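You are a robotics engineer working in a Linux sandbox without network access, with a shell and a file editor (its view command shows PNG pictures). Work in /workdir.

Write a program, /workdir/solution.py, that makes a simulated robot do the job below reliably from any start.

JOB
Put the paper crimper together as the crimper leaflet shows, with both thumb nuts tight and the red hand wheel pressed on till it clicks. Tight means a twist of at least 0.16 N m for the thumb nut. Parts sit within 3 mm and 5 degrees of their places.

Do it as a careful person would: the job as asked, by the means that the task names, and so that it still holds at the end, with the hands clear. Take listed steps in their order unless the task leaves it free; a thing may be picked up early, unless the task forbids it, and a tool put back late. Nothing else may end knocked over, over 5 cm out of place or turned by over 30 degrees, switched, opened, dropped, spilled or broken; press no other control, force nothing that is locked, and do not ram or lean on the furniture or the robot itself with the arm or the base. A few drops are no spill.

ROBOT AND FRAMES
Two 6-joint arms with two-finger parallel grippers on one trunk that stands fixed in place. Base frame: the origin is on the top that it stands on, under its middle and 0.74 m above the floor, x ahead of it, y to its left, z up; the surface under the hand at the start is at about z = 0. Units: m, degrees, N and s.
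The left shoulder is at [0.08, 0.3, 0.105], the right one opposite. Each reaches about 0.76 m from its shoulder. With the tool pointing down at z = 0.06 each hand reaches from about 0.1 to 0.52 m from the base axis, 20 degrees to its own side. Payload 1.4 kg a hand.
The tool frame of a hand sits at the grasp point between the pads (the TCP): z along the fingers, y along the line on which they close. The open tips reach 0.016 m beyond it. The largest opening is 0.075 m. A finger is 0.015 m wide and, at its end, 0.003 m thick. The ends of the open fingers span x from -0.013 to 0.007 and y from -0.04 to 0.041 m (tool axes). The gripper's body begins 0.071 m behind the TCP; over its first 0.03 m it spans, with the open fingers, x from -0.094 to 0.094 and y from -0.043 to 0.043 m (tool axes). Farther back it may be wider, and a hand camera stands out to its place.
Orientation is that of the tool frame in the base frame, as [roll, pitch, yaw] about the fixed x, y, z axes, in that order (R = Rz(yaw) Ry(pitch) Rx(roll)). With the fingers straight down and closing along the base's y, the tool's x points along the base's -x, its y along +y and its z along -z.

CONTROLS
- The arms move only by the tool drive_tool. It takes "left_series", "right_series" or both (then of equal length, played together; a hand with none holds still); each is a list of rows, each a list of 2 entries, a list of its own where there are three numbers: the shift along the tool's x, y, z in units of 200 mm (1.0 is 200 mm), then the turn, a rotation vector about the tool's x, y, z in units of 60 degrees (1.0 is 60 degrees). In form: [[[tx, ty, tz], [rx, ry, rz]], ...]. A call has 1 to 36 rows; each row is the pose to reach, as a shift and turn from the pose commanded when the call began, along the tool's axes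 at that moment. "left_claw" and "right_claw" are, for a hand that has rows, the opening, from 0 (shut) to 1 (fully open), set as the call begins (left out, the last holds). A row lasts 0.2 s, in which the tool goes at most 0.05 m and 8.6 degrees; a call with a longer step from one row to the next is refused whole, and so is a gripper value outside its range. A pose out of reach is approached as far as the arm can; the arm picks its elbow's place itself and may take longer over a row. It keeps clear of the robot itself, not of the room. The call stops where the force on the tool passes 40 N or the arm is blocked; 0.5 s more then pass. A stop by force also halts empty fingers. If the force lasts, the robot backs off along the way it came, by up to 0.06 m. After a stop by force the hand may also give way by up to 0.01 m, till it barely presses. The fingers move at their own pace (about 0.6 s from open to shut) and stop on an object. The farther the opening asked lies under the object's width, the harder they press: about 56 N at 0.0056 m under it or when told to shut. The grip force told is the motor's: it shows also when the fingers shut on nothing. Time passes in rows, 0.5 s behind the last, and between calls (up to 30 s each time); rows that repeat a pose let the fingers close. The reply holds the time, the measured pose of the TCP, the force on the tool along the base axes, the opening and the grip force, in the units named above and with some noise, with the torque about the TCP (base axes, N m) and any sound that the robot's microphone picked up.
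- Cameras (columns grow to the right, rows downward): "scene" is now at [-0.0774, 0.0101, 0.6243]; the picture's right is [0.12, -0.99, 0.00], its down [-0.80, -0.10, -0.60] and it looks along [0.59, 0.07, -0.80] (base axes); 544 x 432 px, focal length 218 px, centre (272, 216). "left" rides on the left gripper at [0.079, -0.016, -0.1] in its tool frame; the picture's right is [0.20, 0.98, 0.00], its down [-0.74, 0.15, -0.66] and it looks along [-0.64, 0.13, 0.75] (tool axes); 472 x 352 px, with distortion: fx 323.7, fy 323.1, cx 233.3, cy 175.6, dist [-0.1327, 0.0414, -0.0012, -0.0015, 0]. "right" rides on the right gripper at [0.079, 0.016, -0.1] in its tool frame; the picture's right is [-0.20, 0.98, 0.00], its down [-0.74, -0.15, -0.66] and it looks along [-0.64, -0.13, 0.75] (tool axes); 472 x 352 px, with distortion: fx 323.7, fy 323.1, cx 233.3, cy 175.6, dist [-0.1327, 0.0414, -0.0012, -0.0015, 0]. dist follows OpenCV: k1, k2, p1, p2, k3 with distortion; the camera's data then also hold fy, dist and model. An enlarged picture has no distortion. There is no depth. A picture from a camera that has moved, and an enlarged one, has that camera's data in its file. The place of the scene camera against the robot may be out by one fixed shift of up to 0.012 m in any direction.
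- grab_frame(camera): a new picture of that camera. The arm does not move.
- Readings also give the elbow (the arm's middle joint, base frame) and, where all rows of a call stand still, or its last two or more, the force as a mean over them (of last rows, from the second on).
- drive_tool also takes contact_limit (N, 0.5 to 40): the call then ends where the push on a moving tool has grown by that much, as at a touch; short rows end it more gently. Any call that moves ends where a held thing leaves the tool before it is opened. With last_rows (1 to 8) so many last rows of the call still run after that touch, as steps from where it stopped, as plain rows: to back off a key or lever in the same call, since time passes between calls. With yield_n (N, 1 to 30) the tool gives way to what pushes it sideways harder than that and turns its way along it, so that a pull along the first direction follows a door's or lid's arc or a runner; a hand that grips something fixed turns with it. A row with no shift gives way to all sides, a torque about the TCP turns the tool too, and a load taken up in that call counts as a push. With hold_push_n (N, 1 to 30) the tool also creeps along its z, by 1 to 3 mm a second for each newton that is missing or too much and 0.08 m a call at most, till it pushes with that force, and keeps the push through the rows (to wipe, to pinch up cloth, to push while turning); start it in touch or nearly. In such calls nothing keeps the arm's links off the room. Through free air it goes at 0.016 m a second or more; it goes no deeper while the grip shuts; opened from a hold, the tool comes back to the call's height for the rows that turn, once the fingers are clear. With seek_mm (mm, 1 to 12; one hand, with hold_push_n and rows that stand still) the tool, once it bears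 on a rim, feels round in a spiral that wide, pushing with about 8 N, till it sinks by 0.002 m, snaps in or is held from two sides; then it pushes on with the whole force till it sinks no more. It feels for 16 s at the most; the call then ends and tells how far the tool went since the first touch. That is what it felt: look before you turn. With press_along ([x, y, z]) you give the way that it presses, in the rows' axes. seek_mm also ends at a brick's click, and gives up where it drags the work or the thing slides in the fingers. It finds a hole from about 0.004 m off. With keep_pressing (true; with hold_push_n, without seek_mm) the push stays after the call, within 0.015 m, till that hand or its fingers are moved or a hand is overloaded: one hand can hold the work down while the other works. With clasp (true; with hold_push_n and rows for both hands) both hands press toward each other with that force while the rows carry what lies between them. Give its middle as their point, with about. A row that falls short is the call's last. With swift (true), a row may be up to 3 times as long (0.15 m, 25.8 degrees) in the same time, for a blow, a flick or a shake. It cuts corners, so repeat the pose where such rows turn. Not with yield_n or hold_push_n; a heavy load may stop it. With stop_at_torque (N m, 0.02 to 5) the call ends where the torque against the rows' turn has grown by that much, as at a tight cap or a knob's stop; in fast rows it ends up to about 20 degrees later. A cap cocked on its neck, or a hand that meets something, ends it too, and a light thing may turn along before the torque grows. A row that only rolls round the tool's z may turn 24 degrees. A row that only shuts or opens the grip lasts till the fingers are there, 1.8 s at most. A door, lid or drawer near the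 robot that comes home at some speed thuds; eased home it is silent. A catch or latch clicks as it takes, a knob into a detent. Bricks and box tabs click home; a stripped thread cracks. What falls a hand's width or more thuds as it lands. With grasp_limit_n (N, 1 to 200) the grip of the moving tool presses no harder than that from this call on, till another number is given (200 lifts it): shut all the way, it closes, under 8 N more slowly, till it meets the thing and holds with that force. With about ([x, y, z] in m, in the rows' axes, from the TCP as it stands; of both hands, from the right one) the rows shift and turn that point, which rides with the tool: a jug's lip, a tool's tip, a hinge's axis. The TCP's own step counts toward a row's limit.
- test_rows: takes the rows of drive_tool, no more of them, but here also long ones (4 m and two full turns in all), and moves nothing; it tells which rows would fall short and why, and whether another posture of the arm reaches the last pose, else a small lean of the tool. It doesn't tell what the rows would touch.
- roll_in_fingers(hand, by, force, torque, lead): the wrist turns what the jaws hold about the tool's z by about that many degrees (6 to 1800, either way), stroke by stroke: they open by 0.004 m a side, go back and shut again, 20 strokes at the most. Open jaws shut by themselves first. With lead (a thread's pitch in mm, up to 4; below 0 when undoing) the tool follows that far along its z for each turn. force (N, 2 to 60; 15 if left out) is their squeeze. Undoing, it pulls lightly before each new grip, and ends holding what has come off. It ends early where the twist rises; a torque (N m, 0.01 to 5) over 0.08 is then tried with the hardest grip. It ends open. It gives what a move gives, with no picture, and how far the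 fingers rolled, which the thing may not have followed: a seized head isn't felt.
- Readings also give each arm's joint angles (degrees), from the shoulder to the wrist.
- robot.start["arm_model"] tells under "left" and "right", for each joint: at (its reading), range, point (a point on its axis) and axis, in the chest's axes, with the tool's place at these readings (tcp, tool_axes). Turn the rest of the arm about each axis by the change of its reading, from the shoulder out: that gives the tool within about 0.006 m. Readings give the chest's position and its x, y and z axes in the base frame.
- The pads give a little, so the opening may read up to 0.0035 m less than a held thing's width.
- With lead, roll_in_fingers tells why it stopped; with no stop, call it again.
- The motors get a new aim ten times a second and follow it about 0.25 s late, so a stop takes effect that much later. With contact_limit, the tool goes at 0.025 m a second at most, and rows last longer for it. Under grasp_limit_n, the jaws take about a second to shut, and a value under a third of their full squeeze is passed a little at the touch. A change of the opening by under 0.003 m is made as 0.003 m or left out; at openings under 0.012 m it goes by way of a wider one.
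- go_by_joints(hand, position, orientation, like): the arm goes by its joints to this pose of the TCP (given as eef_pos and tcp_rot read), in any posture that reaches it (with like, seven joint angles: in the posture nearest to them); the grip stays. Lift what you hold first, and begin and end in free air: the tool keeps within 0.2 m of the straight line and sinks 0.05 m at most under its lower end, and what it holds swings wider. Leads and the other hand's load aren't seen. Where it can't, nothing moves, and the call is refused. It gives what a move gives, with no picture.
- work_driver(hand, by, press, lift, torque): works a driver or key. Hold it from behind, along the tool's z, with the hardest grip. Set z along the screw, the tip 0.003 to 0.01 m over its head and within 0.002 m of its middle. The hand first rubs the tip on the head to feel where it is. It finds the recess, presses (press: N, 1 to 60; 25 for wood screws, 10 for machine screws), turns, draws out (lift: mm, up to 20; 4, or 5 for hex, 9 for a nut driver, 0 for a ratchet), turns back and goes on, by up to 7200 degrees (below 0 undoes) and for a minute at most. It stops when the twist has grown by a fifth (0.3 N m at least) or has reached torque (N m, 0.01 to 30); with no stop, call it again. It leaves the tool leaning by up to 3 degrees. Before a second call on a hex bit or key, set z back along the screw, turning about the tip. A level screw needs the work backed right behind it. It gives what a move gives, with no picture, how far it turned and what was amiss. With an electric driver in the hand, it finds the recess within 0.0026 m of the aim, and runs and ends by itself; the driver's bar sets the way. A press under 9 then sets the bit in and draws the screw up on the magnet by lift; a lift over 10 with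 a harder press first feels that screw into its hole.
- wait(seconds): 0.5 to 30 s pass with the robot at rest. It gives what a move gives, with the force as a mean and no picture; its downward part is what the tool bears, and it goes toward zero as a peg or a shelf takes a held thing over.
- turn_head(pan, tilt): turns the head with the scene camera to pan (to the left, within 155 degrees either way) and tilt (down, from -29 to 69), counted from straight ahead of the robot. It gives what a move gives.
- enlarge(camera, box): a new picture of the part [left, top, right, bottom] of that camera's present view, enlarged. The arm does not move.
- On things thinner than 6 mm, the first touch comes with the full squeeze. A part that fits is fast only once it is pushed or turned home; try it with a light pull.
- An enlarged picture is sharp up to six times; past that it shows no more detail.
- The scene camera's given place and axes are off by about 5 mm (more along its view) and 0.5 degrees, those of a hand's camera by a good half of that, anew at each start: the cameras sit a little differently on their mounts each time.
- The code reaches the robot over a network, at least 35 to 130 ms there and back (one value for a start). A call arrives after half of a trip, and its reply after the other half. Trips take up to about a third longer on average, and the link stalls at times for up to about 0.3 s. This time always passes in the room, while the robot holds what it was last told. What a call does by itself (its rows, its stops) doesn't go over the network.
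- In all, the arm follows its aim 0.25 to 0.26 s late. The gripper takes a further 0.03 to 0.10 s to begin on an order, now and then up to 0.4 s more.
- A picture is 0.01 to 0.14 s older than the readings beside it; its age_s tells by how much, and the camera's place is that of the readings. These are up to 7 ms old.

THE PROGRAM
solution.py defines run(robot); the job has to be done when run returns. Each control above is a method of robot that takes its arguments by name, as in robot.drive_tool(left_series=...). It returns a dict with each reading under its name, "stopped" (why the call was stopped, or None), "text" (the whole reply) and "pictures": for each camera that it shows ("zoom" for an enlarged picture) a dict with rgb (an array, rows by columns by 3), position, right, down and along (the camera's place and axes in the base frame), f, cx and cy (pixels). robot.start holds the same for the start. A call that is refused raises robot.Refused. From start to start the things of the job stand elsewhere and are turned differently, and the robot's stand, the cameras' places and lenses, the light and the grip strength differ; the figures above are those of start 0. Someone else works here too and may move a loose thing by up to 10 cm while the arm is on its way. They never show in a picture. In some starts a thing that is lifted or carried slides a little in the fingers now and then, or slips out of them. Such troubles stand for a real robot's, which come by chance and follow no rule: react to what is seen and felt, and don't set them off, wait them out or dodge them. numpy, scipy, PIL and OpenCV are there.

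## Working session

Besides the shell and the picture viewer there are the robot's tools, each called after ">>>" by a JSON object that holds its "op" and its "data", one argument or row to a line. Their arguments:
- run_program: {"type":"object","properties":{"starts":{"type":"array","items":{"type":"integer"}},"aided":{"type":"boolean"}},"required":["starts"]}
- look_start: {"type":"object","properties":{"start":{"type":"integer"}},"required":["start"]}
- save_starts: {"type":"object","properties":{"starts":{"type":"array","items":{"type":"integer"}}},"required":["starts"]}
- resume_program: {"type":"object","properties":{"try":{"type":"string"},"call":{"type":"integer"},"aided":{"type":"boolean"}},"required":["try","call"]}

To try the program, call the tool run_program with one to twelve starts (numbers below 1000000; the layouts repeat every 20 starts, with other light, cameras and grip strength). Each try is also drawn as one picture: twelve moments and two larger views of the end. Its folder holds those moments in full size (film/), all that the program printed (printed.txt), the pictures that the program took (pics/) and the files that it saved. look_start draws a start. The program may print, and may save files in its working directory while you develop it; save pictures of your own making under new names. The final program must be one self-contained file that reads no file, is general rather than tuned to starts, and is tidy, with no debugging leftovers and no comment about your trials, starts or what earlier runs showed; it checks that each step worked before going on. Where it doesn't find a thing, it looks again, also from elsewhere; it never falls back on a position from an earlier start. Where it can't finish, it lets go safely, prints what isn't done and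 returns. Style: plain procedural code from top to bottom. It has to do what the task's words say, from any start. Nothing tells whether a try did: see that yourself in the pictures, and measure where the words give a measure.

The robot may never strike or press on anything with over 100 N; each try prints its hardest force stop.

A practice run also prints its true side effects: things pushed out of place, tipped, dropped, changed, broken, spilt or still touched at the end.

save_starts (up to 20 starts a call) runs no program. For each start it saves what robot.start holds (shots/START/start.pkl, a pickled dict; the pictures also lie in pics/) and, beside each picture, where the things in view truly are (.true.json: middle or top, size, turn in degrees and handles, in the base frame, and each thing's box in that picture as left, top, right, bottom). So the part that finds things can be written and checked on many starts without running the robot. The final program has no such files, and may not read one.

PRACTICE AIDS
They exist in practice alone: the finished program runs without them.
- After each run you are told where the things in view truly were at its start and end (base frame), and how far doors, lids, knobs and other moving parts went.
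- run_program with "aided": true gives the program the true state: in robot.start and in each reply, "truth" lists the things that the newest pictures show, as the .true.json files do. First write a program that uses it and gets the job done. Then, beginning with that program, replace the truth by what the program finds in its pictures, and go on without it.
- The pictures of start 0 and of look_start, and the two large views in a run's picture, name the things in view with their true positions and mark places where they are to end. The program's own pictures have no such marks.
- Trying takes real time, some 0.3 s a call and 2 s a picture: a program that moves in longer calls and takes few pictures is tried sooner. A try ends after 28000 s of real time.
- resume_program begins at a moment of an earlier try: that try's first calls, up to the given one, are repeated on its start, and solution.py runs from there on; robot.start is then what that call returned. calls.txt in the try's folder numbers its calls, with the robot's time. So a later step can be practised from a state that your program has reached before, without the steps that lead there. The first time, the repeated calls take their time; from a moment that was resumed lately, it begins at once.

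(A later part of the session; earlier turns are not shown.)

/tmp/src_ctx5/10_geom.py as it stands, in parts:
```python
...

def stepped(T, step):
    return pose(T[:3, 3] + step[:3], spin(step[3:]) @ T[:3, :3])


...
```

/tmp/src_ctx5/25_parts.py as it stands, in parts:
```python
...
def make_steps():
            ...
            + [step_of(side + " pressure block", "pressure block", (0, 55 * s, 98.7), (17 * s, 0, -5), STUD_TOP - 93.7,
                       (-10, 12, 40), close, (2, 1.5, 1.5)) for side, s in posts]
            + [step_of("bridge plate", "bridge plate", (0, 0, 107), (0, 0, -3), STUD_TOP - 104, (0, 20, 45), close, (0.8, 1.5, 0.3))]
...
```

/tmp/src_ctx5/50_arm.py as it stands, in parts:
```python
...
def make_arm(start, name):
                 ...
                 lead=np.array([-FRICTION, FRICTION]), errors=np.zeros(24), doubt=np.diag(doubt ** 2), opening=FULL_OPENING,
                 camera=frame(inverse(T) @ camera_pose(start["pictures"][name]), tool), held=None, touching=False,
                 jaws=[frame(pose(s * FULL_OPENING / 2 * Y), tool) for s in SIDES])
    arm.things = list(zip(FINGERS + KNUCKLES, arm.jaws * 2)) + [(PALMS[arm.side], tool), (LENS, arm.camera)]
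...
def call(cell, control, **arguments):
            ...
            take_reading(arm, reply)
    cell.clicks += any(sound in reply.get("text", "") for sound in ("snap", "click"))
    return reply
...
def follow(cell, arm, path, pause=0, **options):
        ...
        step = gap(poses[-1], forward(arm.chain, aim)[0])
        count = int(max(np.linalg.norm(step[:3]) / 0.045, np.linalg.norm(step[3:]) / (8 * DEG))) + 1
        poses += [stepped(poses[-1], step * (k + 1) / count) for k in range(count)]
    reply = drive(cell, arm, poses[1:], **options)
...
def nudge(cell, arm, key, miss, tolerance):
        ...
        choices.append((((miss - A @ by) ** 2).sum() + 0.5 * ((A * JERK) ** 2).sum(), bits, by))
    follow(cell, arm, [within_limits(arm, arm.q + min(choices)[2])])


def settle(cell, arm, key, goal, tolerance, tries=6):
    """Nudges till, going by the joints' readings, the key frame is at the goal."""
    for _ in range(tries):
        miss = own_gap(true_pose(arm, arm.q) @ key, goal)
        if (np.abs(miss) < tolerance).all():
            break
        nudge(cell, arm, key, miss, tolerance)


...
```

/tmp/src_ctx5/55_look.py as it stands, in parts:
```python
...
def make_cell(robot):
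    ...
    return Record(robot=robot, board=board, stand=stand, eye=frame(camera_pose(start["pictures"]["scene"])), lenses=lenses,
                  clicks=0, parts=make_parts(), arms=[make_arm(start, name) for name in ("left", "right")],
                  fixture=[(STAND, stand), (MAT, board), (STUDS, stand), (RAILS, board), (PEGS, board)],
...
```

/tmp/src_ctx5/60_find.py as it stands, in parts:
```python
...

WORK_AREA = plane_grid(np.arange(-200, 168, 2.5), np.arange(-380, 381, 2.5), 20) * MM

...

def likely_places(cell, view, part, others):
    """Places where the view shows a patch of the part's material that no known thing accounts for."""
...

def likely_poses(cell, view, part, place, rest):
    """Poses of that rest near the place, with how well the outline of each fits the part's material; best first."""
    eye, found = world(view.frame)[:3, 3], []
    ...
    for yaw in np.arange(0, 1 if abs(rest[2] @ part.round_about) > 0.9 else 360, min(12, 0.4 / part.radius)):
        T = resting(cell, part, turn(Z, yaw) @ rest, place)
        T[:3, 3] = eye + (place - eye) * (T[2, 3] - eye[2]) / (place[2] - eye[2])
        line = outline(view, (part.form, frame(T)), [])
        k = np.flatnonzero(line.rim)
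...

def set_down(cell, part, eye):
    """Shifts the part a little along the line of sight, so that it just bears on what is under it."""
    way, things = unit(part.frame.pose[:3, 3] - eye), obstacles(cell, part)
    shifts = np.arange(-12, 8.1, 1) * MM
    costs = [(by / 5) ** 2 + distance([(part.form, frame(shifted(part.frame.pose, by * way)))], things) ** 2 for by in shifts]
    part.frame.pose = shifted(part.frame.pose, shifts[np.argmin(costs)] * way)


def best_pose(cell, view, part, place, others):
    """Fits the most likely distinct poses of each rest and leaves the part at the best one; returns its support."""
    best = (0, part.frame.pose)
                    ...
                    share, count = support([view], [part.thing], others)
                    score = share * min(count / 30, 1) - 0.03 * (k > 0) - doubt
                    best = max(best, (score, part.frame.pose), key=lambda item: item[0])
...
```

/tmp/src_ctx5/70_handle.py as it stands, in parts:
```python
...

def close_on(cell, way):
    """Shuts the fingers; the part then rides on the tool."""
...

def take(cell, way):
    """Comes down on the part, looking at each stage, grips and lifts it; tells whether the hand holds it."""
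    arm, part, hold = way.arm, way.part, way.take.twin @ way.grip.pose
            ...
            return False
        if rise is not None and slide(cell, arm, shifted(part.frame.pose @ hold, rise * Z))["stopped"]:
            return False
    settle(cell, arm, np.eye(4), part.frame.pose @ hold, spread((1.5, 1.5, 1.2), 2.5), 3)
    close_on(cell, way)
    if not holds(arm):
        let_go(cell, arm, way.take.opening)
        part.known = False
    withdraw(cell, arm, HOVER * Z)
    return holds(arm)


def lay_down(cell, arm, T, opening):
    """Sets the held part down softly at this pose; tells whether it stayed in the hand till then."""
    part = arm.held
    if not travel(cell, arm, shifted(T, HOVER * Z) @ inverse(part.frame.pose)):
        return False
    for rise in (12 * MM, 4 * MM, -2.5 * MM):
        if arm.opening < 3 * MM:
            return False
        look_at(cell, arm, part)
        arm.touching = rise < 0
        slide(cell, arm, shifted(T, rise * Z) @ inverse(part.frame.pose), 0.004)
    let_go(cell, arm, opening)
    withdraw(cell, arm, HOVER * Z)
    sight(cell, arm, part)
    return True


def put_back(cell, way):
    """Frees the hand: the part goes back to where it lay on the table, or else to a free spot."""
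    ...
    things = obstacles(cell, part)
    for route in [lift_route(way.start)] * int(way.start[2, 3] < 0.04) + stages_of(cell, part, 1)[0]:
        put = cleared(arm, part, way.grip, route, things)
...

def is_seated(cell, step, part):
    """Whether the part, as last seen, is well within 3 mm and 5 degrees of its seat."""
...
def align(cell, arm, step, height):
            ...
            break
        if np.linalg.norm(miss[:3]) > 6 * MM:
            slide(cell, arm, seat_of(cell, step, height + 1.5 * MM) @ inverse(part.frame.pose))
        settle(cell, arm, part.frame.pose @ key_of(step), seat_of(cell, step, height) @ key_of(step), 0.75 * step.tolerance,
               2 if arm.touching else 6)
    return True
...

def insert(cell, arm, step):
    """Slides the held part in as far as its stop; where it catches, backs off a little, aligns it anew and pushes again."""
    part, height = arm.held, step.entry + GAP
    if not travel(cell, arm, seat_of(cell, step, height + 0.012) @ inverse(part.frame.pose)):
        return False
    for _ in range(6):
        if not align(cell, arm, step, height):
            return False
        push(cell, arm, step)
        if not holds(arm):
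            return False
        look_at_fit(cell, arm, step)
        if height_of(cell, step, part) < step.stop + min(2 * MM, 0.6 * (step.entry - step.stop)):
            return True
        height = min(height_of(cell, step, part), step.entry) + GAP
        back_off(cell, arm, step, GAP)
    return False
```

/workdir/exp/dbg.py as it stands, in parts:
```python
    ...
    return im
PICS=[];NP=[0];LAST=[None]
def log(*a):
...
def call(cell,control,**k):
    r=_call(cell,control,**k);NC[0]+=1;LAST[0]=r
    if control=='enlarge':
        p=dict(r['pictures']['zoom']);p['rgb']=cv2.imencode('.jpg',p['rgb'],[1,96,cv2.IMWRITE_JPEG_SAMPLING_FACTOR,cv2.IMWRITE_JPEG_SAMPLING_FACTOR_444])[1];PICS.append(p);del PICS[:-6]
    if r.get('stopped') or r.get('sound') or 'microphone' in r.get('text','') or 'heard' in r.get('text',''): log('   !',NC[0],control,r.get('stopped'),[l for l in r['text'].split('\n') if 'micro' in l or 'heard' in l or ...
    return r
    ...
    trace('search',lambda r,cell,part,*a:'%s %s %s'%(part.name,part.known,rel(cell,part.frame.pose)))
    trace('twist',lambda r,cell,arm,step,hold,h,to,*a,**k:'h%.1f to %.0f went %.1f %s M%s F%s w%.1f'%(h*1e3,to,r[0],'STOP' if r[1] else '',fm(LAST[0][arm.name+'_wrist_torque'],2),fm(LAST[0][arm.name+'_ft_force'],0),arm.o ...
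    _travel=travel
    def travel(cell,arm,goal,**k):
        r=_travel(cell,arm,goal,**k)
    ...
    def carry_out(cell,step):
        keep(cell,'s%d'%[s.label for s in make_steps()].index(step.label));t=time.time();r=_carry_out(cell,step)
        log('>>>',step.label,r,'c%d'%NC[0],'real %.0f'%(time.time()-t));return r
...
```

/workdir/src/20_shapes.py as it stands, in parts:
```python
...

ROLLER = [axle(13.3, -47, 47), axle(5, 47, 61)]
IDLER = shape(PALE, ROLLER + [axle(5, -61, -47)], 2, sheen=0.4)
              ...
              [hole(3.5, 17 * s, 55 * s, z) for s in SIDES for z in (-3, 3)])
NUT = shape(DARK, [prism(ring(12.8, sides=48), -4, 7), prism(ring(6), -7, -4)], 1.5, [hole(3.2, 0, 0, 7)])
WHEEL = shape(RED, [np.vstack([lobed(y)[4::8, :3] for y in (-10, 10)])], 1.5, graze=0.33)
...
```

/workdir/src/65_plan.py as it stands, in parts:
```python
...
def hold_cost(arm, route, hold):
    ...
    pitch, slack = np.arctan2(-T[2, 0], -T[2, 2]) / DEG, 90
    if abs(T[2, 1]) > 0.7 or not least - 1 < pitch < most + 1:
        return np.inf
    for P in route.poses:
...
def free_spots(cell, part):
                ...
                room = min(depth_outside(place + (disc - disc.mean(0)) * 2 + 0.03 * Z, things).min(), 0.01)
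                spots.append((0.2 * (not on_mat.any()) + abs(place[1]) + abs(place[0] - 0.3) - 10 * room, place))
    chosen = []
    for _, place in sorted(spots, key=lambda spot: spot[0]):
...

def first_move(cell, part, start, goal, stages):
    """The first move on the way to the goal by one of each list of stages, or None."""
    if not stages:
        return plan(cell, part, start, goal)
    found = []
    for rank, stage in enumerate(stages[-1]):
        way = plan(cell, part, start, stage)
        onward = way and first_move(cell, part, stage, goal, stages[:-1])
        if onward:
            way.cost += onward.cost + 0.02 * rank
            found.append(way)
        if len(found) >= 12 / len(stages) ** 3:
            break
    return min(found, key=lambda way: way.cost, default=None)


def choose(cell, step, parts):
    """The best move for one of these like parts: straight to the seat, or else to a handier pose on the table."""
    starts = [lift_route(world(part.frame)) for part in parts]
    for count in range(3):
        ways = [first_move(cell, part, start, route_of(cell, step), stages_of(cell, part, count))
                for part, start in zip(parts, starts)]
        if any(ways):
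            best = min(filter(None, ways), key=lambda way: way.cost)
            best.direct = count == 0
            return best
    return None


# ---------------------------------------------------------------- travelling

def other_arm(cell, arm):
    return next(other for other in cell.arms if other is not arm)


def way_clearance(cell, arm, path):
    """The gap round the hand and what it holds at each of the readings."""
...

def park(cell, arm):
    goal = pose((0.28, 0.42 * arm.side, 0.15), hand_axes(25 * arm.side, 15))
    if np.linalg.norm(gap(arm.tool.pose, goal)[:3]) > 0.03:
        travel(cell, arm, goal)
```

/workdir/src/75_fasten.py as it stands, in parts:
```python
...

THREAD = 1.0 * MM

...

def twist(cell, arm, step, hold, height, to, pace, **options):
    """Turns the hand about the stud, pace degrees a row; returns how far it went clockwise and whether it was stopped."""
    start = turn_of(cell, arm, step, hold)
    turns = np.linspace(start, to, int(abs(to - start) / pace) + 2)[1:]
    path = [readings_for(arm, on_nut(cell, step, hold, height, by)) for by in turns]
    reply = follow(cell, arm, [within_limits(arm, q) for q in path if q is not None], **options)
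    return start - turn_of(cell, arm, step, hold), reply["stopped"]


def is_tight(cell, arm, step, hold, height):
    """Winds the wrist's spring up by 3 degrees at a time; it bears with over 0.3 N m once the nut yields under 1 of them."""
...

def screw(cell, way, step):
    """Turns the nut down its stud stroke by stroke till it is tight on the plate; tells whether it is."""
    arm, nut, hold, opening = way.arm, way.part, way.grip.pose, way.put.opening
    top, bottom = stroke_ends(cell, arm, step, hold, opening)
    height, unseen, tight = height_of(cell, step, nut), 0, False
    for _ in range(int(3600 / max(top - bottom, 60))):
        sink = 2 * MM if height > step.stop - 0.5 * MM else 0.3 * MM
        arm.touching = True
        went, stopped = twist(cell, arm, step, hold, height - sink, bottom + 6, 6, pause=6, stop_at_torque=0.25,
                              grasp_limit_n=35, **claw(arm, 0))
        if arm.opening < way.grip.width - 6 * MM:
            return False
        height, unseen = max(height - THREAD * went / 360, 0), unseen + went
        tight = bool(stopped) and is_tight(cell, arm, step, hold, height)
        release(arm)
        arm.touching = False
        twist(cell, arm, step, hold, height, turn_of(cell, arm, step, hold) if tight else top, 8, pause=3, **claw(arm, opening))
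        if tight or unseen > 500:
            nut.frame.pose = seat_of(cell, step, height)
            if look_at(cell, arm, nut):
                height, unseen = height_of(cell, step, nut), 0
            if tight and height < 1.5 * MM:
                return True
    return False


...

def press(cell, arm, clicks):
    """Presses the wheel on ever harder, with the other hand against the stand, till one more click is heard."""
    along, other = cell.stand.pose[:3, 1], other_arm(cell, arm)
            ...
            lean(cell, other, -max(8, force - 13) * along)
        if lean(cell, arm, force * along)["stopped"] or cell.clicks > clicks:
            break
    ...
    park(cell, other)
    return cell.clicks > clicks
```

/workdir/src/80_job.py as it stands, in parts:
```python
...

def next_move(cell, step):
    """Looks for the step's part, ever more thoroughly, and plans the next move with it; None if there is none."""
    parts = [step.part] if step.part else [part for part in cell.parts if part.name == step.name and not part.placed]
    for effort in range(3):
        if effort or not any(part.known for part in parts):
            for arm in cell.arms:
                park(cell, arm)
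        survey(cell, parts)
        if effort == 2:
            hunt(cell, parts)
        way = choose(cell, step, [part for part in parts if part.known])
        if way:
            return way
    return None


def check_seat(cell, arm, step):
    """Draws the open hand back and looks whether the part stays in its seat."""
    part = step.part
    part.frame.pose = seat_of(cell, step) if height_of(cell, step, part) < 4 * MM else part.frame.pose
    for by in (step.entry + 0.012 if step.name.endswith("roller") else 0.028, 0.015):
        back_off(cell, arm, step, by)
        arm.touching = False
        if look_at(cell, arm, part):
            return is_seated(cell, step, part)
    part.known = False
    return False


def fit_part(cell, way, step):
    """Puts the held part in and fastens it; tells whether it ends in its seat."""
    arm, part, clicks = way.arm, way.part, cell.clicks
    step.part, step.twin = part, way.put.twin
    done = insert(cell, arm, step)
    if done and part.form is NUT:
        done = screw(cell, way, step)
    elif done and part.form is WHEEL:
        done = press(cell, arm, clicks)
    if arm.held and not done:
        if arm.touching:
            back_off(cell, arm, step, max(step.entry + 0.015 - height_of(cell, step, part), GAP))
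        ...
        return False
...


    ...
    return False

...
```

```bash
cd /workdir && export OMP_NUM_THREADS=1 OPENBLAS_NUM_THREADS=1 && grep -n "axle(13.3\|def looseness\|^HOVER\|def make_steps" src/*.py && cat > /tmp/a.py <<'E'
import sys;sys.path.insert(0,'/workdir/tools')
from sub import *
sub('20_shapes.py','axle(13.3, -47, 47)','axle(14.4, -47, 47)')
sub('20_shapes.py','[hole(3.2, 0, 0, 7)])','[hole(3.2, 0, 0, 7)], sheen=0.3)')
sub('25_parts.py','(-10, 12, 40), close','(-50, 12, 68), close')

# arm
sub('50_arm.py','''        count = int(max(np.linalg.norm(step[:3]) / 0.045, np.linalg.norm(step[3:]) / (8 * DEG))) + 1
''','''        length = max(np.linalg.norm(step[:3]) / 0.045, np.linalg.norm(step[3:]) / (8 * DEG))
        count = int(length / (3 if options.get("swift") else 1)) + 1
''')
sub('50_arm.py','''    follow(cell, arm, [within_limits(arm, arm.q + min(choices)[2])])''','''    return follow(cell, arm, [within_limits(arm, arm.q + min(choices)[2])])''')
func('50_arm.py','settle','''
def settle(cell, arm, key, goal, tolerance, tries=6):
    """Nudges till, going by the joints' readings, the key frame is at the goal."""
    for _ in range(tries):
        miss = own_gap(true_pose(arm, arm.q) @ key, goal)
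        if (np.abs(miss) < tolerance).all() or nudge(cell, arm, key, miss, tolerance)["stopped"]:
            break
''')
func('50_arm.py','drive','''
def rows_for(arm, aims):
    steps = [own_gap(arm.command, T) for T in aims]
    return {arm.name + "_series": [[list(step[:3] / 0.2), list(step[3:] / DEG / 60)] for step in steps]}


def drive(cell, arm, aims, **options):
    """Sends the commanded poses as rows and keeps track of the command; returns the last reply."""
    for first in range(0, len(aims), 36):
        reply = call(cell, "drive_tool", **rows_for(arm, aims[first:first + 36]), **options)
        arm.command = arm.reading if reply["stopped"] else aims[first:first + 36][-1]
        if reply["stopped"]:
            break
    return reply
''')
sub('50_arm.py','''    cell.clicks += any(''','''    cell.clicked |= any(''')
sub('50_arm.py','''held=None, touching=False,
                 jaws''','''held=None, touching=False,
                 snags=[], jaws''')
sub('55_look.py','clicks=0,','clicked=False,')
sub('10_geom.py','''def stepped(''','''def is_close(A, B, shift, tilt):
    """Whether two poses are within so many mm and degrees of each other."""
    step = gap(A, B)
    return np.linalg.norm(step[:3]) < shift * MM and np.linalg.norm(step[3:]) < tilt * DEG


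def stepped(''')

# find
func('60_find.py','resting','''
def resting(part, axes, place):
    """The part with these axes, lying on the level surface at this place."""
    return pose(place - (part.form.corners @ axes[2]).min() * Z, axes)


def on_ray(eye, point, height):
    return eye + (point - eye) * (height - eye[2]) / (point[..., 2:] - eye[2])
''')
func('60_find.py','likely_places','''
def likely_places(cell, view, part, bearers):
    """Places on the table or the bearers where the view shows a patch of the part's material that nothing accounts for."""
    grid, eye = carry(cell.board.pose, WORK_AREA), world(view.frame)[:3, 3]
    others = [thing for thing in surroundings(cell) + view.robot if not any(thing is bearer for bearer in bearers)]
    uv = project(view, grid)
    tint = sample(view.tints[part.form.tint], uv) * in_view(view, uv)
    covered = np.zeros(tint.shape, np.uint8)
    covered[tint > 0.05] = hidden(on_ray(eye, grid[tint > 0.05], 11 * MM), eye, others)
    tint *= 1 - cv2.dilate(covered, np.ones((3, 3)))
    width = 0.25 * np.sort(np.ptp(part.form.corners, axis=0))[1] / (2.5 * MM)
    patch = cv2.GaussianBlur(tint, (0, 0), width) - 0.7 * cv2.GaussianBlur(tint, (0, 0), 3 * width)
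    places = []
    for _ in range(12):
        if patch.max() > 0.12:
            peak = grid.reshape(-1, 3)[patch.argmax()]
            patch[np.linalg.norm(grid - peak, axis=2) < max(0.02, 0.5 * part.radius)] = 0
            ray = on_ray(eye, peak, np.arange(120, -2, -1)[:, None] * MM)
            place = ray[np.argmax(depth_outside(ray, bearers + [(BOARD, cell.board), (TABLE, cell.board)]) < 0.7 * MM)]
            if not bearers or place[2] > (MAT_TOP + 2) * MM:
                places.append(place)
    return places
''')
sub('60_find.py','def likely_poses(cell, view, part, place, rest):','def likely_poses(view, part, place, rest):')
sub('60_find.py','''        T = resting(cell, part, turn(Z, yaw) @ rest, place)
        T[:3, 3] = eye + (place - eye) * (T[2, 3] - eye[2]) / (place[2] - eye[2])
''','''        T = resting(part, turn(Z, yaw) @ rest, place)
        T[:3, 3] = on_ray(eye, place, T[2, 3])
''')
func('60_find.py','set_down','''
def set_down(cell, part, eye):
    """Shifts the part a little along the line of sight, so that it bears on what is under it; tells whether it then does."""
    way, things = unit(part.frame.pose[:3, 3] - eye), obstacles(cell, part)
    shifts = np.arange(-12, 8.1, 1) * MM
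    gaps = np.array([distance([(part.form, frame(shifted(part.frame.pose, by * way)))], things) for by in shifts])
    best = np.argmin((shifts / 5) ** 2 + gaps ** 2)
    part.frame.pose = shifted(part.frame.pose, shifts[best] * way)
    return abs(gaps[best]) < 2.5 * MM
''')
sub('60_find.py','def best_pose(cell, view, part, place, others):','def best_pose(view, part, place, others):')
sub('60_find.py','likely_poses(cell, view, part, place, rest):\n            if len','likely_poses(view, part, place, rest):\n            if len')
sub('60_find.py','min(count / 30, 1)','min(count / 50, 1)')
func('60_find.py','search','''
def close_up(cell, arm, part, T):
    return photo(cell, arm, around(T[:3, 3], 1.4 * part.radius + 0.01))


def search(cell, part, view, arm=None, least=SURE):
    """Looks for the part in a wide view, then in enlarged ones, on the table and then on the stand.

    Sets and tells whether it is known, which it is if the share of its outline that shows is above the least.
    """
    part.known = False
    others, eye, found = surroundings(cell), world(view.frame)[:3, 3], None
    built = [other.thing for other in cell.parts if other.placed and other.form.tint != part.form.tint]
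    for bearers in ([], cell.fixture[:1] + built):
        guesses = [(*max((item for rest in part.rests for item in likely_poses(view, part, place, rest)),
                         key=lambda item: item[0], default=(0, None)), place[2])
                   for place in likely_places(cell, view, part, bearers) if least < 0.9]
        for score, T, floor in sorted(guesses, key=lambda guess: -guess[0])[:3]:
            if score > 0.15 and least < 0.9:
                close = close_up(cell, arm, part, T)
                score = best_pose(close, part, on_ray(eye, T[:3, 3], floor), others)
                if score > least and set_down(cell, part, eye):
                    least, found = score, (part.frame.pose, close)
    if found:
        part.frame.pose, part.known = found[0], True
        if part.form is WHEEL:
            face_by_bore(found[1], part, others)
    return part.known


def shows_at(cell, part, T):
    """Whether the scene camera shows the part at about this pose, where it then is taken to be."""
    view, others, part.frame.pose = close_up(cell, None, part, T), surroundings(cell), T
    fit([view], [part.thing], others, [(part.frame, looseness(part, 0.5, 1))])
    share, count = support([view], [part.thing], others)
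    part.known = share > SURE and count > 40
    return part.known
''')
func('60_find.py','survey','''
def survey(cell, wanted, least=SURE):
    """Brings the poses of the stand and the loose parts up to date, and searches for the wanted ones that are missing."""
    wide = photo(cell, None, carry(cell.board.pose, WORK_AREA.reshape(-1, 3)))
    for shift, yaw in ((10, 5), (45, 10), (20, 15)):
        if support([wide], cell.fixture[:1], surroundings(cell))[0] < 0.6:
            fit([wide], cell.fixture[:1], [], [(cell.stand, sliding(shift, yaw))], rough=True)
    close = photo(cell, None, carry(cell.stand.pose, STAND.corners * 1.2))
    fit([wide, close], cell.fixture, surroundings(cell), [(cell.board, sliding(1, 0.3)), (cell.stand, sliding(2, 1.5))])
    for part in cell.parts:
        if part.known and not part.placed:
            before, (share, count) = part.frame.pose, support([wide], [part.thing], surroundings(cell))
            if share < 0.6 and count > 15 and not search(cell, part, wide):
                part.frame.pose, part.known = before, True
    for part in wanted:
        if not part.known:
            search(cell, part, wide, None, least)
''')
sub('60_find.py','''WORK_AREA = plane_grid(''','''SURE, LIKELY = 0.82, 0.7
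WORK_AREA = plane_grid(''')

# plan
sub('65_plan.py','''    if abs(T[2, 1]) > 0.7 or not least - 1 < pitch < most + 1:
''','''    if abs(T[2, 1]) > 0.7 or not least - 1 < pitch < most + 1 or any(is_close(T, snag, 60, 14) for snag in arm.snags):
''')
sub('65_plan.py','''abs(place[0] - 0.3) - 10 * room, place))''','''abs(place[0] - 0.3) - 10 * room,
                              place + on_mat.any() * MAT_TOP * MM * Z))''')
func('65_plan.py','stages_of','''
def stages_of(part, spots, rests):
    """For each spot, rest and heading, routes to lay the part down by: level, or so little tilted that it rights itself."""
    tilts = (0, 11, -11) if len(part.rests) > 1 else (0,)
    return [[lift_route(resting(part, turn(Z, yaw) @ turn(X, tilt) @ rest, place), 1.5) for tilt in tilts]
            for place in spots for rest in rests for yaw in range(0, 360, 30)]
''')
func('65_plan.py','first_move','''
def first_move(cell, part, start, goal, stages):
    """The first move on the way to the goal by one of each list of stages, or None."""
    if not stages:
        return plan(cell, part, start, goal)
    found = []
    for rank, routes in enumerate(stages[0]):
        way = next(filter(None, (plan(cell, part, start, route) for route in routes)), None)
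        onward = way and first_move(cell, part, routes[0], goal, stages[1:])
        if onward:
            way.cost += onward.cost + 0.01 * rank
            found.append(way)
        if len(found) >= 12 / len(stages) ** 3:
            break
    return min(found, key=lambda way: way.cost, default=None)
''')
func('65_plan.py','choose','''
def choose(cell, step, parts):
    """The best move for one of these like parts: straight to the seat, or else to a handier pose on the table."""
    step.twin = np.eye(4)
    for part in parts:
        if has_entered(cell, step, part):
            goal = route_of(cell, step)
            part.frame.pose = min((part.frame.pose @ S for S in part.twins), key=lambda T: np.abs(gap(T, goal.poses[0])).sum())
            way = plan(cell, part, goal, goal)
            return way and Record(**dict(vars(way), start=part.frame.pose, direct=True))
    for count in range(3):
        ways = []
        for part in parts:
            spots = free_spots(cell, part) if count else []
            stages = [stages_of(part, spots, rests) for rests in (part.rests[1:2], part.rests[:2])[2 - count:]]
            ways.append(first_move(cell, part, lift_route(part.frame.pose), route_of(cell, step), stages))
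        if any(ways):
            return Record(**vars(min(filter(None, ways), key=lambda way: way.cost)), direct=count == 0)
    return None
''')
func('65_plan.py','travel','''
def in_reach(cell, arm, path):
    """Whether the robot would follow these readings, which it doesn't where they come too near its body."""
    aims = [forward(arm.chain, q)[0] for q in path[::-1 - len(path) // 36][::-1]]
    return "every row is in reach" in call(cell, "test_rows", **rows_for(arm, aims))["text"]


def clear_path(cell, arm, goal):
    """The readings of the lowest way to the goal that keeps clear, up, across and down, or None."""
    start, end = true_pose(arm, arm.q), readings_for(arm, goal)
    if end is None:
        return None
    ends = [arm.q, within_limits(arm, end)]
    needed, best = [min(room, 0.015) - 2 * MM for room in way_clearance(cell, arm, ends)], (-0.008, None)
    for height in (0, 0.08, 0.11, 0.14, 0.17, 0.2, 0.24):
        legs = [[readings_for(arm, shifted(T, rise * Z)) for rise in np.arange(height - T[2, 3], 0, -0.015)[::-1]]
                for T in (start, goal)]
        up, down = ([q] + [within_limits(arm, p) for p in leg if p is not None] for q, leg in zip(ends, legs))
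        fine, path = (up[1:] + arch(arm, up[-1], down[-1], height, pace) + down[-2::-1] for pace in (0.015, 0.032))
        places = np.array([true_pose(arm, q)[:3, 3] for q in fine])
        limit = np.minimum(0.015, np.min([n + 0.15 * np.linalg.norm(places - T[:3, 3], axis=1)
                                          for n, T in zip(needed, (start, goal))], axis=0))
        worst = min(room - least for room, least in zip(way_clearance(cell, arm, fine), limit))
        if worst > best[0] and in_reach(cell, arm, path):
            best = (worst, path)
        if best[0] >= 0:
            break
    return best[1]


def travel(cell, arm, goal, **options):
    """Takes the tool to the goal; tells whether it got there, and remembers a goal that the arm can't get to."""
    path = clear_path(cell, arm, goal)
    if path and follow(cell, arm, path, **options)["stopped"]:
        return False
    arrived = bool(path) and is_close(arm.tool.pose, goal, 20, 8)
    arm.snags += [goal] * (not arrived)
    return arrived
''')
func('65_plan.py','park','''
def park(cell, arm):
    goal = pose((0.28, 0.42 * arm.side, 0.15), hand_axes(25 * arm.side, 15))
    for _ in range(3):
        if is_close(arm.tool.pose, goal, 40, 20) or travel(cell, arm, goal):
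            break
        slide(cell, arm, shifted(arm.tool.pose, 0.03 * Z))
''')

# handle
sub('70_handle.py','''def take(cell, way):
    """Comes down on the part, looking at each stage, grips and lifts it; tells whether the hand holds it."""''',
'''def take(cell, way):
    """Comes down on the part, looking at each stage, and grips it; tells whether the hand holds it."""''')
sub('70_handle.py','''rise * Z))["stopped"]:
            return False
''','''rise * Z))["stopped"]:
            arm.snags.append(way.start @ hold)
            return False
''')
sub('70_handle.py','''    if not holds(arm):
        let_go(cell, arm, way.take.opening)
        part.known = False
    withdraw(cell, arm, HOVER * Z)
    return holds(arm)
''','''    arm.snags += [way.start @ hold] * (not holds(arm))
    return holds(arm)
''')
func('70_handle.py','lay_down','''
def lay_down(cell, arm, T, opening):
    """Sets the held part down softly at this pose; tells whether it got there in the hand."""
    part = arm.held
    if not travel(cell, arm, shifted(T, HOVER * Z) @ inverse(part.frame.pose)):
        return False
    for rise in (12 * MM, 4 * MM, -2.5 * MM):
        if is_empty(arm):
            return False
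        look_at(cell, arm, part)
        arm.touching = rise < 0
        if slide(cell, arm, shifted(T, rise * Z) @ inverse(part.frame.pose), 0.004)["stopped"]:
            break
    let_go(cell, arm, opening)
    withdraw(cell, arm, HOVER * Z)
    sight(cell, arm, part)
    return True
''')
sub('70_handle.py','''def close_on(''','''def is_empty(arm):
    return arm.opening < 3 * MM


def close_on(''')
func('70_handle.py','put_back','''
def free_hand(cell, way):
    """A part still in the hand goes back to where it lay on the table, or else to a free spot; a lost one is forgotten."""
    arm, part = way.arm, way.part
    if holds(arm):
        things, stages = obstacles(cell, part), stages_of(part, free_spots(cell, part), part.rests)
        for route in [lift_route(way.start)] * int(way.start[2, 3] < 0.04) + [routes[0] for routes in stages]:
            put = cleared(arm, part, way.grip, route, things)
            if put and (lay_down(cell, arm, route.poses[0] @ put.twin, put.opening) or not holds(arm)):
                break
    if arm.held:
        let_go(cell, arm, way.take.opening)
        arm.touching = part.known = False
''')
func('70_handle.py','is_seated','''
def is_in_line(cell, step, part, height=0.0):
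    """Whether the part, as last seen, is well within 3 mm and 5 degrees of the pose at this height before its seat."""
    return any(is_near(part, seat_of(cell, step, height) @ S, 2.6, 4) for S in part.twins)


def has_entered(cell, step, part):
    height = height_of(cell, step, part)
    return -4 * MM < height < step.entry - MM and is_in_line(cell, step, part, height)
''')
sub('70_handle.py','''        if np.linalg.norm(miss[:3]) > 6 * MM:
            slide(cell, arm, seat_of(cell, step, height + 1.5 * MM) @ inverse(part.frame.pose))
''','''        if np.linalg.norm(miss[:3]) > 6 * MM:
            if slide(cell, arm, seat_of(cell, step, height + 1.5 * MM) @ inverse(part.frame.pose))["stopped"]:
                return False
''')
func('70_handle.py','insert','''
def insert(cell, arm, step):
    """Slides the held part in as far as its stop; where it catches, backs off a little, aligns it anew and pushes again."""
    part, height = arm.held, step.entry + GAP
    ready = has_entered(cell, step, part) or (travel(cell, arm, seat_of(cell, step, height + 0.012) @ inverse(part.frame.pose))
                                              and align(cell, arm, step, height))
    for _ in range(6):
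        if ready:
            push(cell, arm, step)
        if not (ready and holds(arm)):
            return False
        look_at_fit(cell, arm, step)
        if height_of(cell, step, part) < step.stop + min(2 * MM, 0.6 * (step.entry - step.stop)):
            return True
        height = min(height_of(cell, step, part), step.entry) + GAP
        back_off(cell, arm, step, GAP)
        ready = align(cell, arm, step, height)
    return False
''')

# fasten
func('75_fasten.py','twist','''
def twist(cell, arm, step, hold, height, to, pace, **options):
    """Turns the hand about the stud, pace degrees a row; returns by how many degrees it ends short of a clockwise turn."""
    start = turn_of(cell, arm, step, hold)
    turns = np.linspace(start, to, int(abs(to - start) / pace) + 2)[1:]
    path = [readings_for(arm, on_nut(cell, step, hold, height, by)) for by in turns]
    follow(cell, arm, [within_limits(arm, q) for q in path if q is not None], swift=pace > 8, **options)
    return turn_of(cell, arm, step, hold) - to
''')
func('75_fasten.py','is_tight','''
def stroke(cell, arm, step, hold, height, end, strain):
    """Grips the nut and turns it: in one go, or near the plate and under strain in short pieces. Returns the new strain.

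    The strain sums up how much more the hand lags than it does in a free turn; each degree of lag stands for 0.15 N m.
    """
    grip = dict(pause=6, grasp_limit_n=35, **claw(arm, 0))
    if height > 0.3 * MM and strain < 0.5:
        sink = 2 * MM if height > step.stop - 0.5 * MM else 0.3 * MM
        return np.clip(twist(cell, arm, step, hold, height - sink, end, 12, stop_at_torque=0.3, **grip) - FREE_LAG, 0, 1)
    for to in np.arange(turn_of(cell, arm, step, hold) - 12, end, -12):
        lag, grip = twist(cell, arm, step, hold, height - 0.3 * MM, to, 6, **grip), {}
        if arm.opening < NUT_WIDTH - 6 * MM:
            break
        strain = max(strain + min(lag - FREE_LAG, 1.5), 0)
        if strain > TIGHT:
            break
    return strain
''')
func('75_fasten.py','screw','''
def screw(cell, way, step):
    """Turns the nut down its stud stroke by stroke till it is tight on the plate; tells whether it is."""
    arm, nut, hold, opening = way.arm, way.part, way.grip.pose, way.put.opening
    top, bottom = stroke_ends(cell, arm, step, hold, opening)
    height, unseen, strain = height_of(cell, step, nut), 0, 0
    for _ in range(int(4000 / max(top - bottom, 60))):
        start, arm.touching = turn_of(cell, arm, step, hold), True
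        strain = stroke(cell, arm, step, hold, height, bottom + 6, strain)
        end, gripped = turn_of(cell, arm, step, hold), arm.opening > NUT_WIDTH - 6 * MM
        height, unseen = max(height - THREAD * (start - end) / 360, 0), unseen + start - end
        release(arm)
        arm.touching = False
        twist(cell, arm, step, hold, height, end if strain > TIGHT else top, 18, pause=3, **claw(arm, opening))
        if strain > TIGHT or unseen > 500 or not gripped:
            nut.frame.pose = seat_of(cell, step, height)
            if look_at(cell, arm, nut):
                height, unseen = height_of(cell, step, nut), 0
            elif not gripped:
                return False
            if strain > TIGHT and height < 1.5 * MM:
                return True
            strain = min(strain, 1)
    return False
''')
sub('75_fasten.py','THREAD = 1.0 * MM','THREAD, NUT_WIDTH = 1.0 * MM, 26 * MM\nFREE_LAG, TIGHT = 0.9, 3.5')
sub('75_fasten.py','def press(cell, arm, clicks):','def press(cell, arm):')
sub('75_fasten.py','till one more click is heard','till a click is heard')
sub('75_fasten.py','or cell.clicks > clicks:','or cell.clicked:')
sub('75_fasten.py','return cell.clicks > clicks','return cell.clicked')

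# job
func('80_job.py','hunt','''
def hunt(cell, parts, least=SURE):
    """Searches the board and the table round it with the hands' cameras till these parts are known."""
    for x, y, z, heading in ((110, 130, 120, 90), (-110, 150, 120, 90), (30, 300, 130, 90), (0, 200, 150, 0)):
        for arm in cell.arms:
            missing = [part for part in parts if not part.known]
            goal = pose(np.array([x, y * arm.side, z]) * MM, hand_axes(-heading * arm.side, 5))
            if missing and travel(cell, arm, cell.board.pose @ goal, **claw(arm, FULL_OPENING)):
                locate_hand(cell, arm)
                view = photo(cell, arm)
                for part in missing:
                    search(cell, part, view, arm, least)
            park(cell, arm)
''')
func('80_job.py','next_move','''
def next_move(cell, step):
    """Looks for the step's part, ever more thoroughly, and plans the next move with it; None if there is none."""
    parts = [step.part] if step.part else [part for part in cell.parts if part.name == step.name and not part.placed]
    for arm in cell.arms:
        park(cell, arm)
    for height in (0, step.stop, step.entry) if step.part else ():
        if not step.part.known:
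            shows_at(cell, step.part, seat_of(cell, step, height))
    for look_for, least in ((survey, SURE), (hunt, SURE), (survey, LIKELY), (hunt, LIKELY)):
        look_for(cell, parts, least)
        way = choose(cell, step, [part for part in parts if part.known])
        if way:
            return way
        for arm in cell.arms:
            arm.snags = []
    return None
''')
func('80_job.py','check_seat','''
def check_seat(cell, arm, step):
    """Draws the open hand back and looks whether the part stays in its seat."""
    part = step.part
    part.frame.pose = seat_of(cell, step) if height_of(cell, step, part) < 4 * MM else part.frame.pose
    for by in (step.entry + 0.012 if step.name.endswith("roller") else 0.028, 0.015):
        back_off(cell, arm, step, by)
        arm.touching = False
        if look_at(cell, arm, part):
            return is_in_line(cell, step, part)
    park(cell, arm)
    return shows_at(cell, part, seat_of(cell, step))
''')
func('80_job.py','fit_part','''
def fit_part(cell, way, step):
    """Puts the held part in and fastens it; tells whether it ends in its seat."""
    arm, part = way.arm, way.part
    step.part, step.twin = part, way.put.twin
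    done = insert(cell, arm, step)
    if done and part.form is NUT:
        done = screw(cell, way, step)
    elif done and part.form is WHEEL:
        done = press(cell, arm)
    if arm.held and not done:
        if arm.touching and holds(arm):
            back_off(cell, arm, step, max(step.entry + 0.015 - height_of(cell, step, part), GAP))
        arm.touching = False
        return False
    let_go(cell, arm, way.put.opening)
    return check_seat(cell, arm, step) and done
''')
func('80_job.py','carry_out','''
def carry_out(cell, step):
    """Does one step of the leaflet, beginning anew where a part is missed, lost or won't go in."""
    cell.clicked = False
    for _ in range(12):
        way = next_move(cell, step)
        if way is None:
            return False
        arm, part = way.arm, way.part
        if take(cell, way):
            if not has_entered(cell, step, part):
                withdraw(cell, arm, HOVER * Z)
            if holds(arm) and not way.direct:
                lay_down(cell, arm, way.goal @ way.put.twin, way.put.opening)
            elif holds(arm) and fit_part(cell, way, step):
                part.frame.pose, part.frame.parent = inverse(cell.stand.pose) @ part.frame.pose, cell.stand
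                part.placed = True
                return True
        free_hand(cell, way)
    return False
''')
E
python3 /tmp/a.py && ./mk.sh
```

```text
src/20_shapes.py:128:ROLLER = [axle(13.3, -47, 47), axle(5, 47, 61)]
src/25_parts.py:54:def make_steps():
src/60_find.py:57:def looseness(part, shift, tilt):
src/65_plan.py:5:HOVER, GAP = 40 * MM, 4 * MM
```

```bash
cd /workdir && export OMP_NUM_THREADS=1 OPENBLAS_NUM_THREADS=1 && cat > /tmp/a.py <<'E'
import sys;sys.path.insert(0,'/workdir/tools')
from sub import *
sub('75_fasten.py','''            if strain > TIGHT and height < 1.5 * MM:
                return True
            strain = min(strain, 1)
''','''        if strain > TIGHT and height < 1.5 * MM:
            return True
        if strain > TIGHT or not gripped:
            strain = 1
''')
sub('70_handle.py','''    arm.snags += [way.start @ hold] * (not holds(arm))
    return holds(arm)
''','''    if not holds(arm):
        let_go(cell, arm, way.take.opening)
        arm.snags.append(way.start @ hold)
        arm.touching = part.known = False
    return holds(arm)
''')
sub('70_handle.py','''    if holds(arm):
        things, stages''','''    if arm.held and not is_empty(arm):
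        things, stages''')
sub('70_handle.py','put.opening) or not holds(arm)):','put.opening) or is_empty(arm)):')
sub('80_job.py','''    cell.clicked = False
''','''    cell.clicked = False
    forget_snags(cell)
''')
sub('80_job.py','''        for arm in cell.arms:
            arm.snags = []
''','''        forget_snags(cell)
''')
sub('65_plan.py','''def park(''','''def forget_snags(cell):
    for arm in cell.arms:
        arm.snags = []


def park(''')
func('60_find.py','search','''
def guesses(cell, view, part):
    """The likeliest poses of the part in a wide view, each with its place on the ground: on the table, then on the stand."""
    built = [other.thing for other in cell.parts if other.placed and other.form.tint != part.form.tint]
    for bearers in ([], cell.fixture[:1] + built):
        found = []
        for place in likely_places(cell, view, part, bearers):
            poses = [item for rest in part.rests for item in likely_poses(view, part, place, rest) if item[0] > 0.15]
            found += [(*max(poses, key=lambda item: item[0]), place[2])] if poses else []
        for _, T, height in sorted(found, key=lambda item: -item[0])[:3]:
            yield T, on_ray(world(view.frame)[:3, 3], T[:3, 3], height)


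def search(cell, part, view, arm=None, least=SURE):
    """Looks for the part in a wide view, then in enlarged ones; it is known if more than the least of its outline shows."""
    part.known = False
    others, found = surroundings(cell), None
    for T, place in guesses(cell, view, part):
        close = close_up(cell, arm, part, T)
        score = best_pose(close, part, place, others)
        if score > least and set_down(cell, part, world(view.frame)[:3, 3]):
            least, found = score, (part.frame.pose, close)
        if least > 0.88:
            break
    if found:
        part.frame.pose, part.known = found[0], True
        if part.form is WHEEL:
            face_by_bore(found[1], part, others)
    return part.known
''')
s=open('/workdir/exp/dbg.py').read()
s=s.replace("'put_back',","'free_hand',").replace("'is_tight',","'stroke','shows_at',")
s=s.replace("'h%.1f to %.0f went %.1f %s M%s F%s w%.1f'%(h*1e3,to,r[0],'STOP' if r[1] else '',","'h%.1f to %.0f lag %.1f %s M%s F%s w%.1f'%(h*1e3,to,r,'STOP' if LAST[0]['stopped'] else '',")
s=s.replace("r=_call(cell,control,**k);NC[0]+=1;LAST[0]=r\n","r=_call(cell,control,**k);NC[0]+=1;LAST[0]=r\n    if NC[0]>LIMIT[0]: log('>>>','ABORT',False,'c%d'%NC[0],'real 0');raise SystemExit\n    if control=='test_rows' and 'every row' not in r['text']: log('   t',NC[0],r['text'][:200])\n")
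s=s.replace("PICS=[];","LIMIT=[1e9];PICS=[];")
s=s.replace("t=time.time();r=_carry_out(cell,step)","t=time.time();LIMIT[0]=NC[0]+420;r=_carry_out(cell,step)")
s=s.replace("    _travel=travel\n","""    _search=search
    def search(cell,part,view,arm=None,least=SURE):
        pickle.dump((dumps(cell,(cell,part,arm,least)),NC[0]),open('F%04d.pkl'%NC[0],'wb'));return _search(cell,part,view,arm,least)
    _best_pose=best_pose
    def best_pose(view,part,place,others):
        r=_best_pose(view,part,place,others);log('   b c%d %.2f'%(NC[0],r),fm(gap(np.eye(4),part.frame.pose)*U,0));return r
    _travel=travel
""")
open('/workdir/exp/dbg.py','w').write(s)
s=open('/workdir/tools/dev.py').read()
s=s.replace("c.clicks=0;","c.clicked=False;").replace("for a in c.arms: a.touching=False","for a in c.arms: a.touching=False;a.snags=[]")
s=s.replace("    return P(io.BytesIO(b)).load()","    x=P(io.BytesIO(b)).load();x[0].clicked=False\n    for a in x[0].arms: a.snags=[]\n    return x")
open('/workdir/tools/dev.py','w').write(s)
E
python3 /tmp/a.py && ./mk.sh && ls runs/026_start0/pics | sed -n '1,6p;200,204p'; ls runs/026_start0/pics | wc -l; time python3 tools/find_test.py
```

```text
000_left.json
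000_left.png
000_right.json
000_right.png
000_scene.json
000_scene.png
211_zoom.png
219_zoom.json
219_zoom.png
220_zoom.json
220_zoom.png
834
1 t15 | ler [-2 -1 2] t0/90 | ler [-1 -1 2] t0/90 | ate [-0 0 0] t0/0 | eel [-3 -1 3] t0/90 | ock [-1 0 1] t38/38 | ock [-0 0 -0] t0/0 | nut [-0 0 0] t0/0 | nut [-0 0 -0] t0/0
4 t16 | ler [-2 -1 2] t0/90 | ler [-2 -1 2] t0/90 | ate [-0 -0 -0] t0/0 | eel [-3 -1 3] t0/90 | ock [-0 1 -0] t0/4 | ock [-0 0 -0] t0/0 | nut [-0 -0 0] t0/0 | nut [-0 0 0] t0/0
6 t15 | ler [-2 -1 2] t0/90 | ler [-3 -1 3] t0/90 | ate [-0 -0 0] t0/0 | eel [-3 -1 3] t0/90 | ock [-0 0 -1] t0/0 | ock [-0 -0 0] t90/90 | nut [-0 0 0] t0/0 | nut [-0 0 -0] t0/0
10 t16 | ler [-2 -0 2] t0/90 | ler [-1 -0 1] t0/90 | ate [-0 0 0] t0/0 | eel [-3 -1 3] t0/90 | ock [-1 1 1] t38/38 | ock [-0 0 0] t38/38 | nut [0 -0 -0] t0/0 | nut [-0 0 -0] t0/0
12 t16 | ler [-2 -1 2] t0/90 | ler [-2 -1 2] t0/90 | ate [-0 0 0] t0/0 | eel [-3 -1 3] t0/90 | ock [0 -0 -0] t90/90 | ock [-1 1 0] t90/90 | nut [-0 0 -0] t0/0 | nut [-64 -24 -1] t0/0
13 t16 | ler [-2 -1 3] t0/90 | ler [-2 -1 2] t0/90 | ate [-0 -0 -0] t0/0 | eel [-3 -1 3] t0/90 | ock [-0 0 -1] t0/0 | ock [-1 -0 0] t38/38 | nut [-1 0 0] t0/0 | nut [-0 0 0] t0/0
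14 t17 | ler [-2 -1 2] t0/90 | ler [-3 -1 3] t0/90 | ate [-0 -0 -0] t0/0 | eel [-3 -1 3] t0/90 | ock [0 -0 -1] t0/0 | ock [-1 0 0] t90/90 | nut [-0 0 0] t0/0 | nut [-0 0 0] t0/0
15 t15 | ler [-2 -1 2] t0/90 | ler [-2 -1 2] t0/90 | ate [-0 0 0] t0/0 | eel [-3 -1 3] t0/90 | ock [-0 -0 -0] t90/90 | ock [1 -0 -1] t0/0 | nut [-0 0 -0] t0/0 | nut [0 -0 -1] t0/0
16 t16 | ler [-2 -1 3] t0/90 | ler [-3 -1 3] t0/90 | ate [-1 0 0] t0/0 | eel [-3 -1 3] t0/90 | ock [-0 0 -0] t0/0 | ock [-1 1 1] t38/38 | nut [0 -0 -0] t0/0 | nut [-0 0 0] t0/0
18 t15 | ler [-2 -1 3] t0/90 | ler [-1 -1 2] t0/90 | ate [-0 -0 0] t0/0 | eel [-1 -1 0] t0/90 | ock [-0 -0 0] t0/0 | ock [0 -0 -0] t0/0 | nut [-0 -0 -0] t0/0 | nut [-0 0 0] t0/0

real	1m39.357s
user	2m44.505s
sys	0m0.714s
```

```bash
cd /workdir && export OMP_NUM_THREADS=1 OPENBLAS_NUM_THREADS=1 && python3 - <<'E'
import json,glob
for f in sorted(glob.glob('shots/12/pics/*.true.json')): print(f,[(t['name'],t['centre']) for t in json.load(open(f))['things'] if 'nut' in t['name'] or 'stand' in t['name']])
E
grep 'search.*nut' runs/026_start12/log.txt | head -4
sed -i 's/for step in make_steps()\[:4\]:/for step in make_steps()[:int(__import__("os").environ.get("N",4))]:/' tools/plan_test.py; time python3 tools/plan_test.py 1 4 6 10 12 13 14 15 16 18 | grep -v roller
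```

```text
shots/12/pics/000_left.true.json [('thumb nut', [0.445, -0.035, 0.017]), ('crimper stand', [0.305, 0.0, 0.064])]
shots/12/pics/000_right.true.json [('thumb nut', [0.445, -0.035, 0.017]), ('crimper stand', [0.305, 0.0, 0.064])]
shots/12/pics/000_scene.true.json [('thumb nut', [0.445, -0.035, 0.017]), ('crimper stand', [0.305, 0.0, 0.064])]
> search c17 thumb nut True [139 -35 17 0 0 0] cpu1
> search c20 thumb nut False [-47 270 23 1 -127 -127] cpu1
> search c38 thumb nut True [76 -57 17 0 0 0] cpu1
> search c42 thumb nut True [-30 264 30 1 98 150] cpu1

  1 driving roll l c2.6 w27 -90/25>-90/25 op 16 16 t0
  1 left pressur l c3.3 w14 -87/15>-0/15 op 16 16 t2
  1 right pressu r c9.8 w14 47/22>-0/60 op 16 16 t1
  4 driving roll l c2.6 w27 -90/25>-90/25 op 16 16 t0
  4 left pressur l c3.3 w14 -139/15>0/15 op 16 16 t1
  4 right pressu r c2.3 w14 -52/15>0/15 op 16 16 t0
  6 driving roll l c2.5 w27 -90/25>-90/25 op 16 16 t0
  6 left pressur l c3.0 w14 0/15>0/15 op 16 16 t1
  6 right pressu r c13.2 w46 -163/-35>90/55 op 16 16 t0
  10 driving roll r c3.1 w27 90/25>90/25 op 16 16 t0
  10 left pressur r c3.2 w14 155/-18>-0/20 op 16 16 t1
  10 right pressu r c4.0 w14 62/-3>-0/35 op 16 16 t1
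  12 driving roll l c2.6 w27 -90/25>-90/25 op 16 16 t0
  12 left pressur r c13.7 w46 -173/-35>90/55 op 16 16 t1
  12 right pressu l c20.0 w46 4/15>-0/15 op 16 16 t23 stage [-130 120 7]
  12 right pressu l c13.6 w46 180/-35>-90/55 op 16 16 t1
  13 driving roll l c2.3 w27 -90/25>-90/25 op 16 16 t0
  13 left pressur l c2.3 w14 -109/15>0/15 op 16 16 t1
  13 right pressu l c6.8 w14 -119/18>-180/-20 op 16 16 t1
  14 driving roll l c2.5 w27 -90/25>-90/25 op 16 16 t0
  14 left pressur r c3.8 w14 -19/25>0/25 op 16 16 t1
  14 right pressu r c12.6 w46 -15/45>180/-34 op 16 16 t16 stage [-150 100 21]
  14 right pressu r c3.7 w14 90/15>0/15 op 16 16 t1
  15 driving roll l c2.6 w27 -90/25>-90/25 op 16 16 t0
  15 left pressur r c3.8 w14 -66/25>-0/25 op 16 16 t1
  15 right pressu r c13.3 w46 30/45>180/-45 op 16 16 t15 stage [-50 120 30]
  15 right pressu r c3.3 w14 90/15>-0/15 op 16 16 t1
  16 driving roll l c2.7 w27 -90/25>-90/25 op 16 16 t0
  16 left pressur l c3.0 w14 -128/15>-0/15 op 16 16 t1
  16 right pressu r c3.7 w14 -42/-13>-0/25 op 16 16 t0
  18 driving roll l c2.3 w27 -90/25>-90/25 op 16 16 t0
  18 left pressur l c3.1 w14 0/15>0/15 op 16 16 t1
  18 right pressu r c2.7 w14 0/20>0/20 op 16 16 t0
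real	2m21.294s
user	4m9.423s
sys	0m0.855s
```

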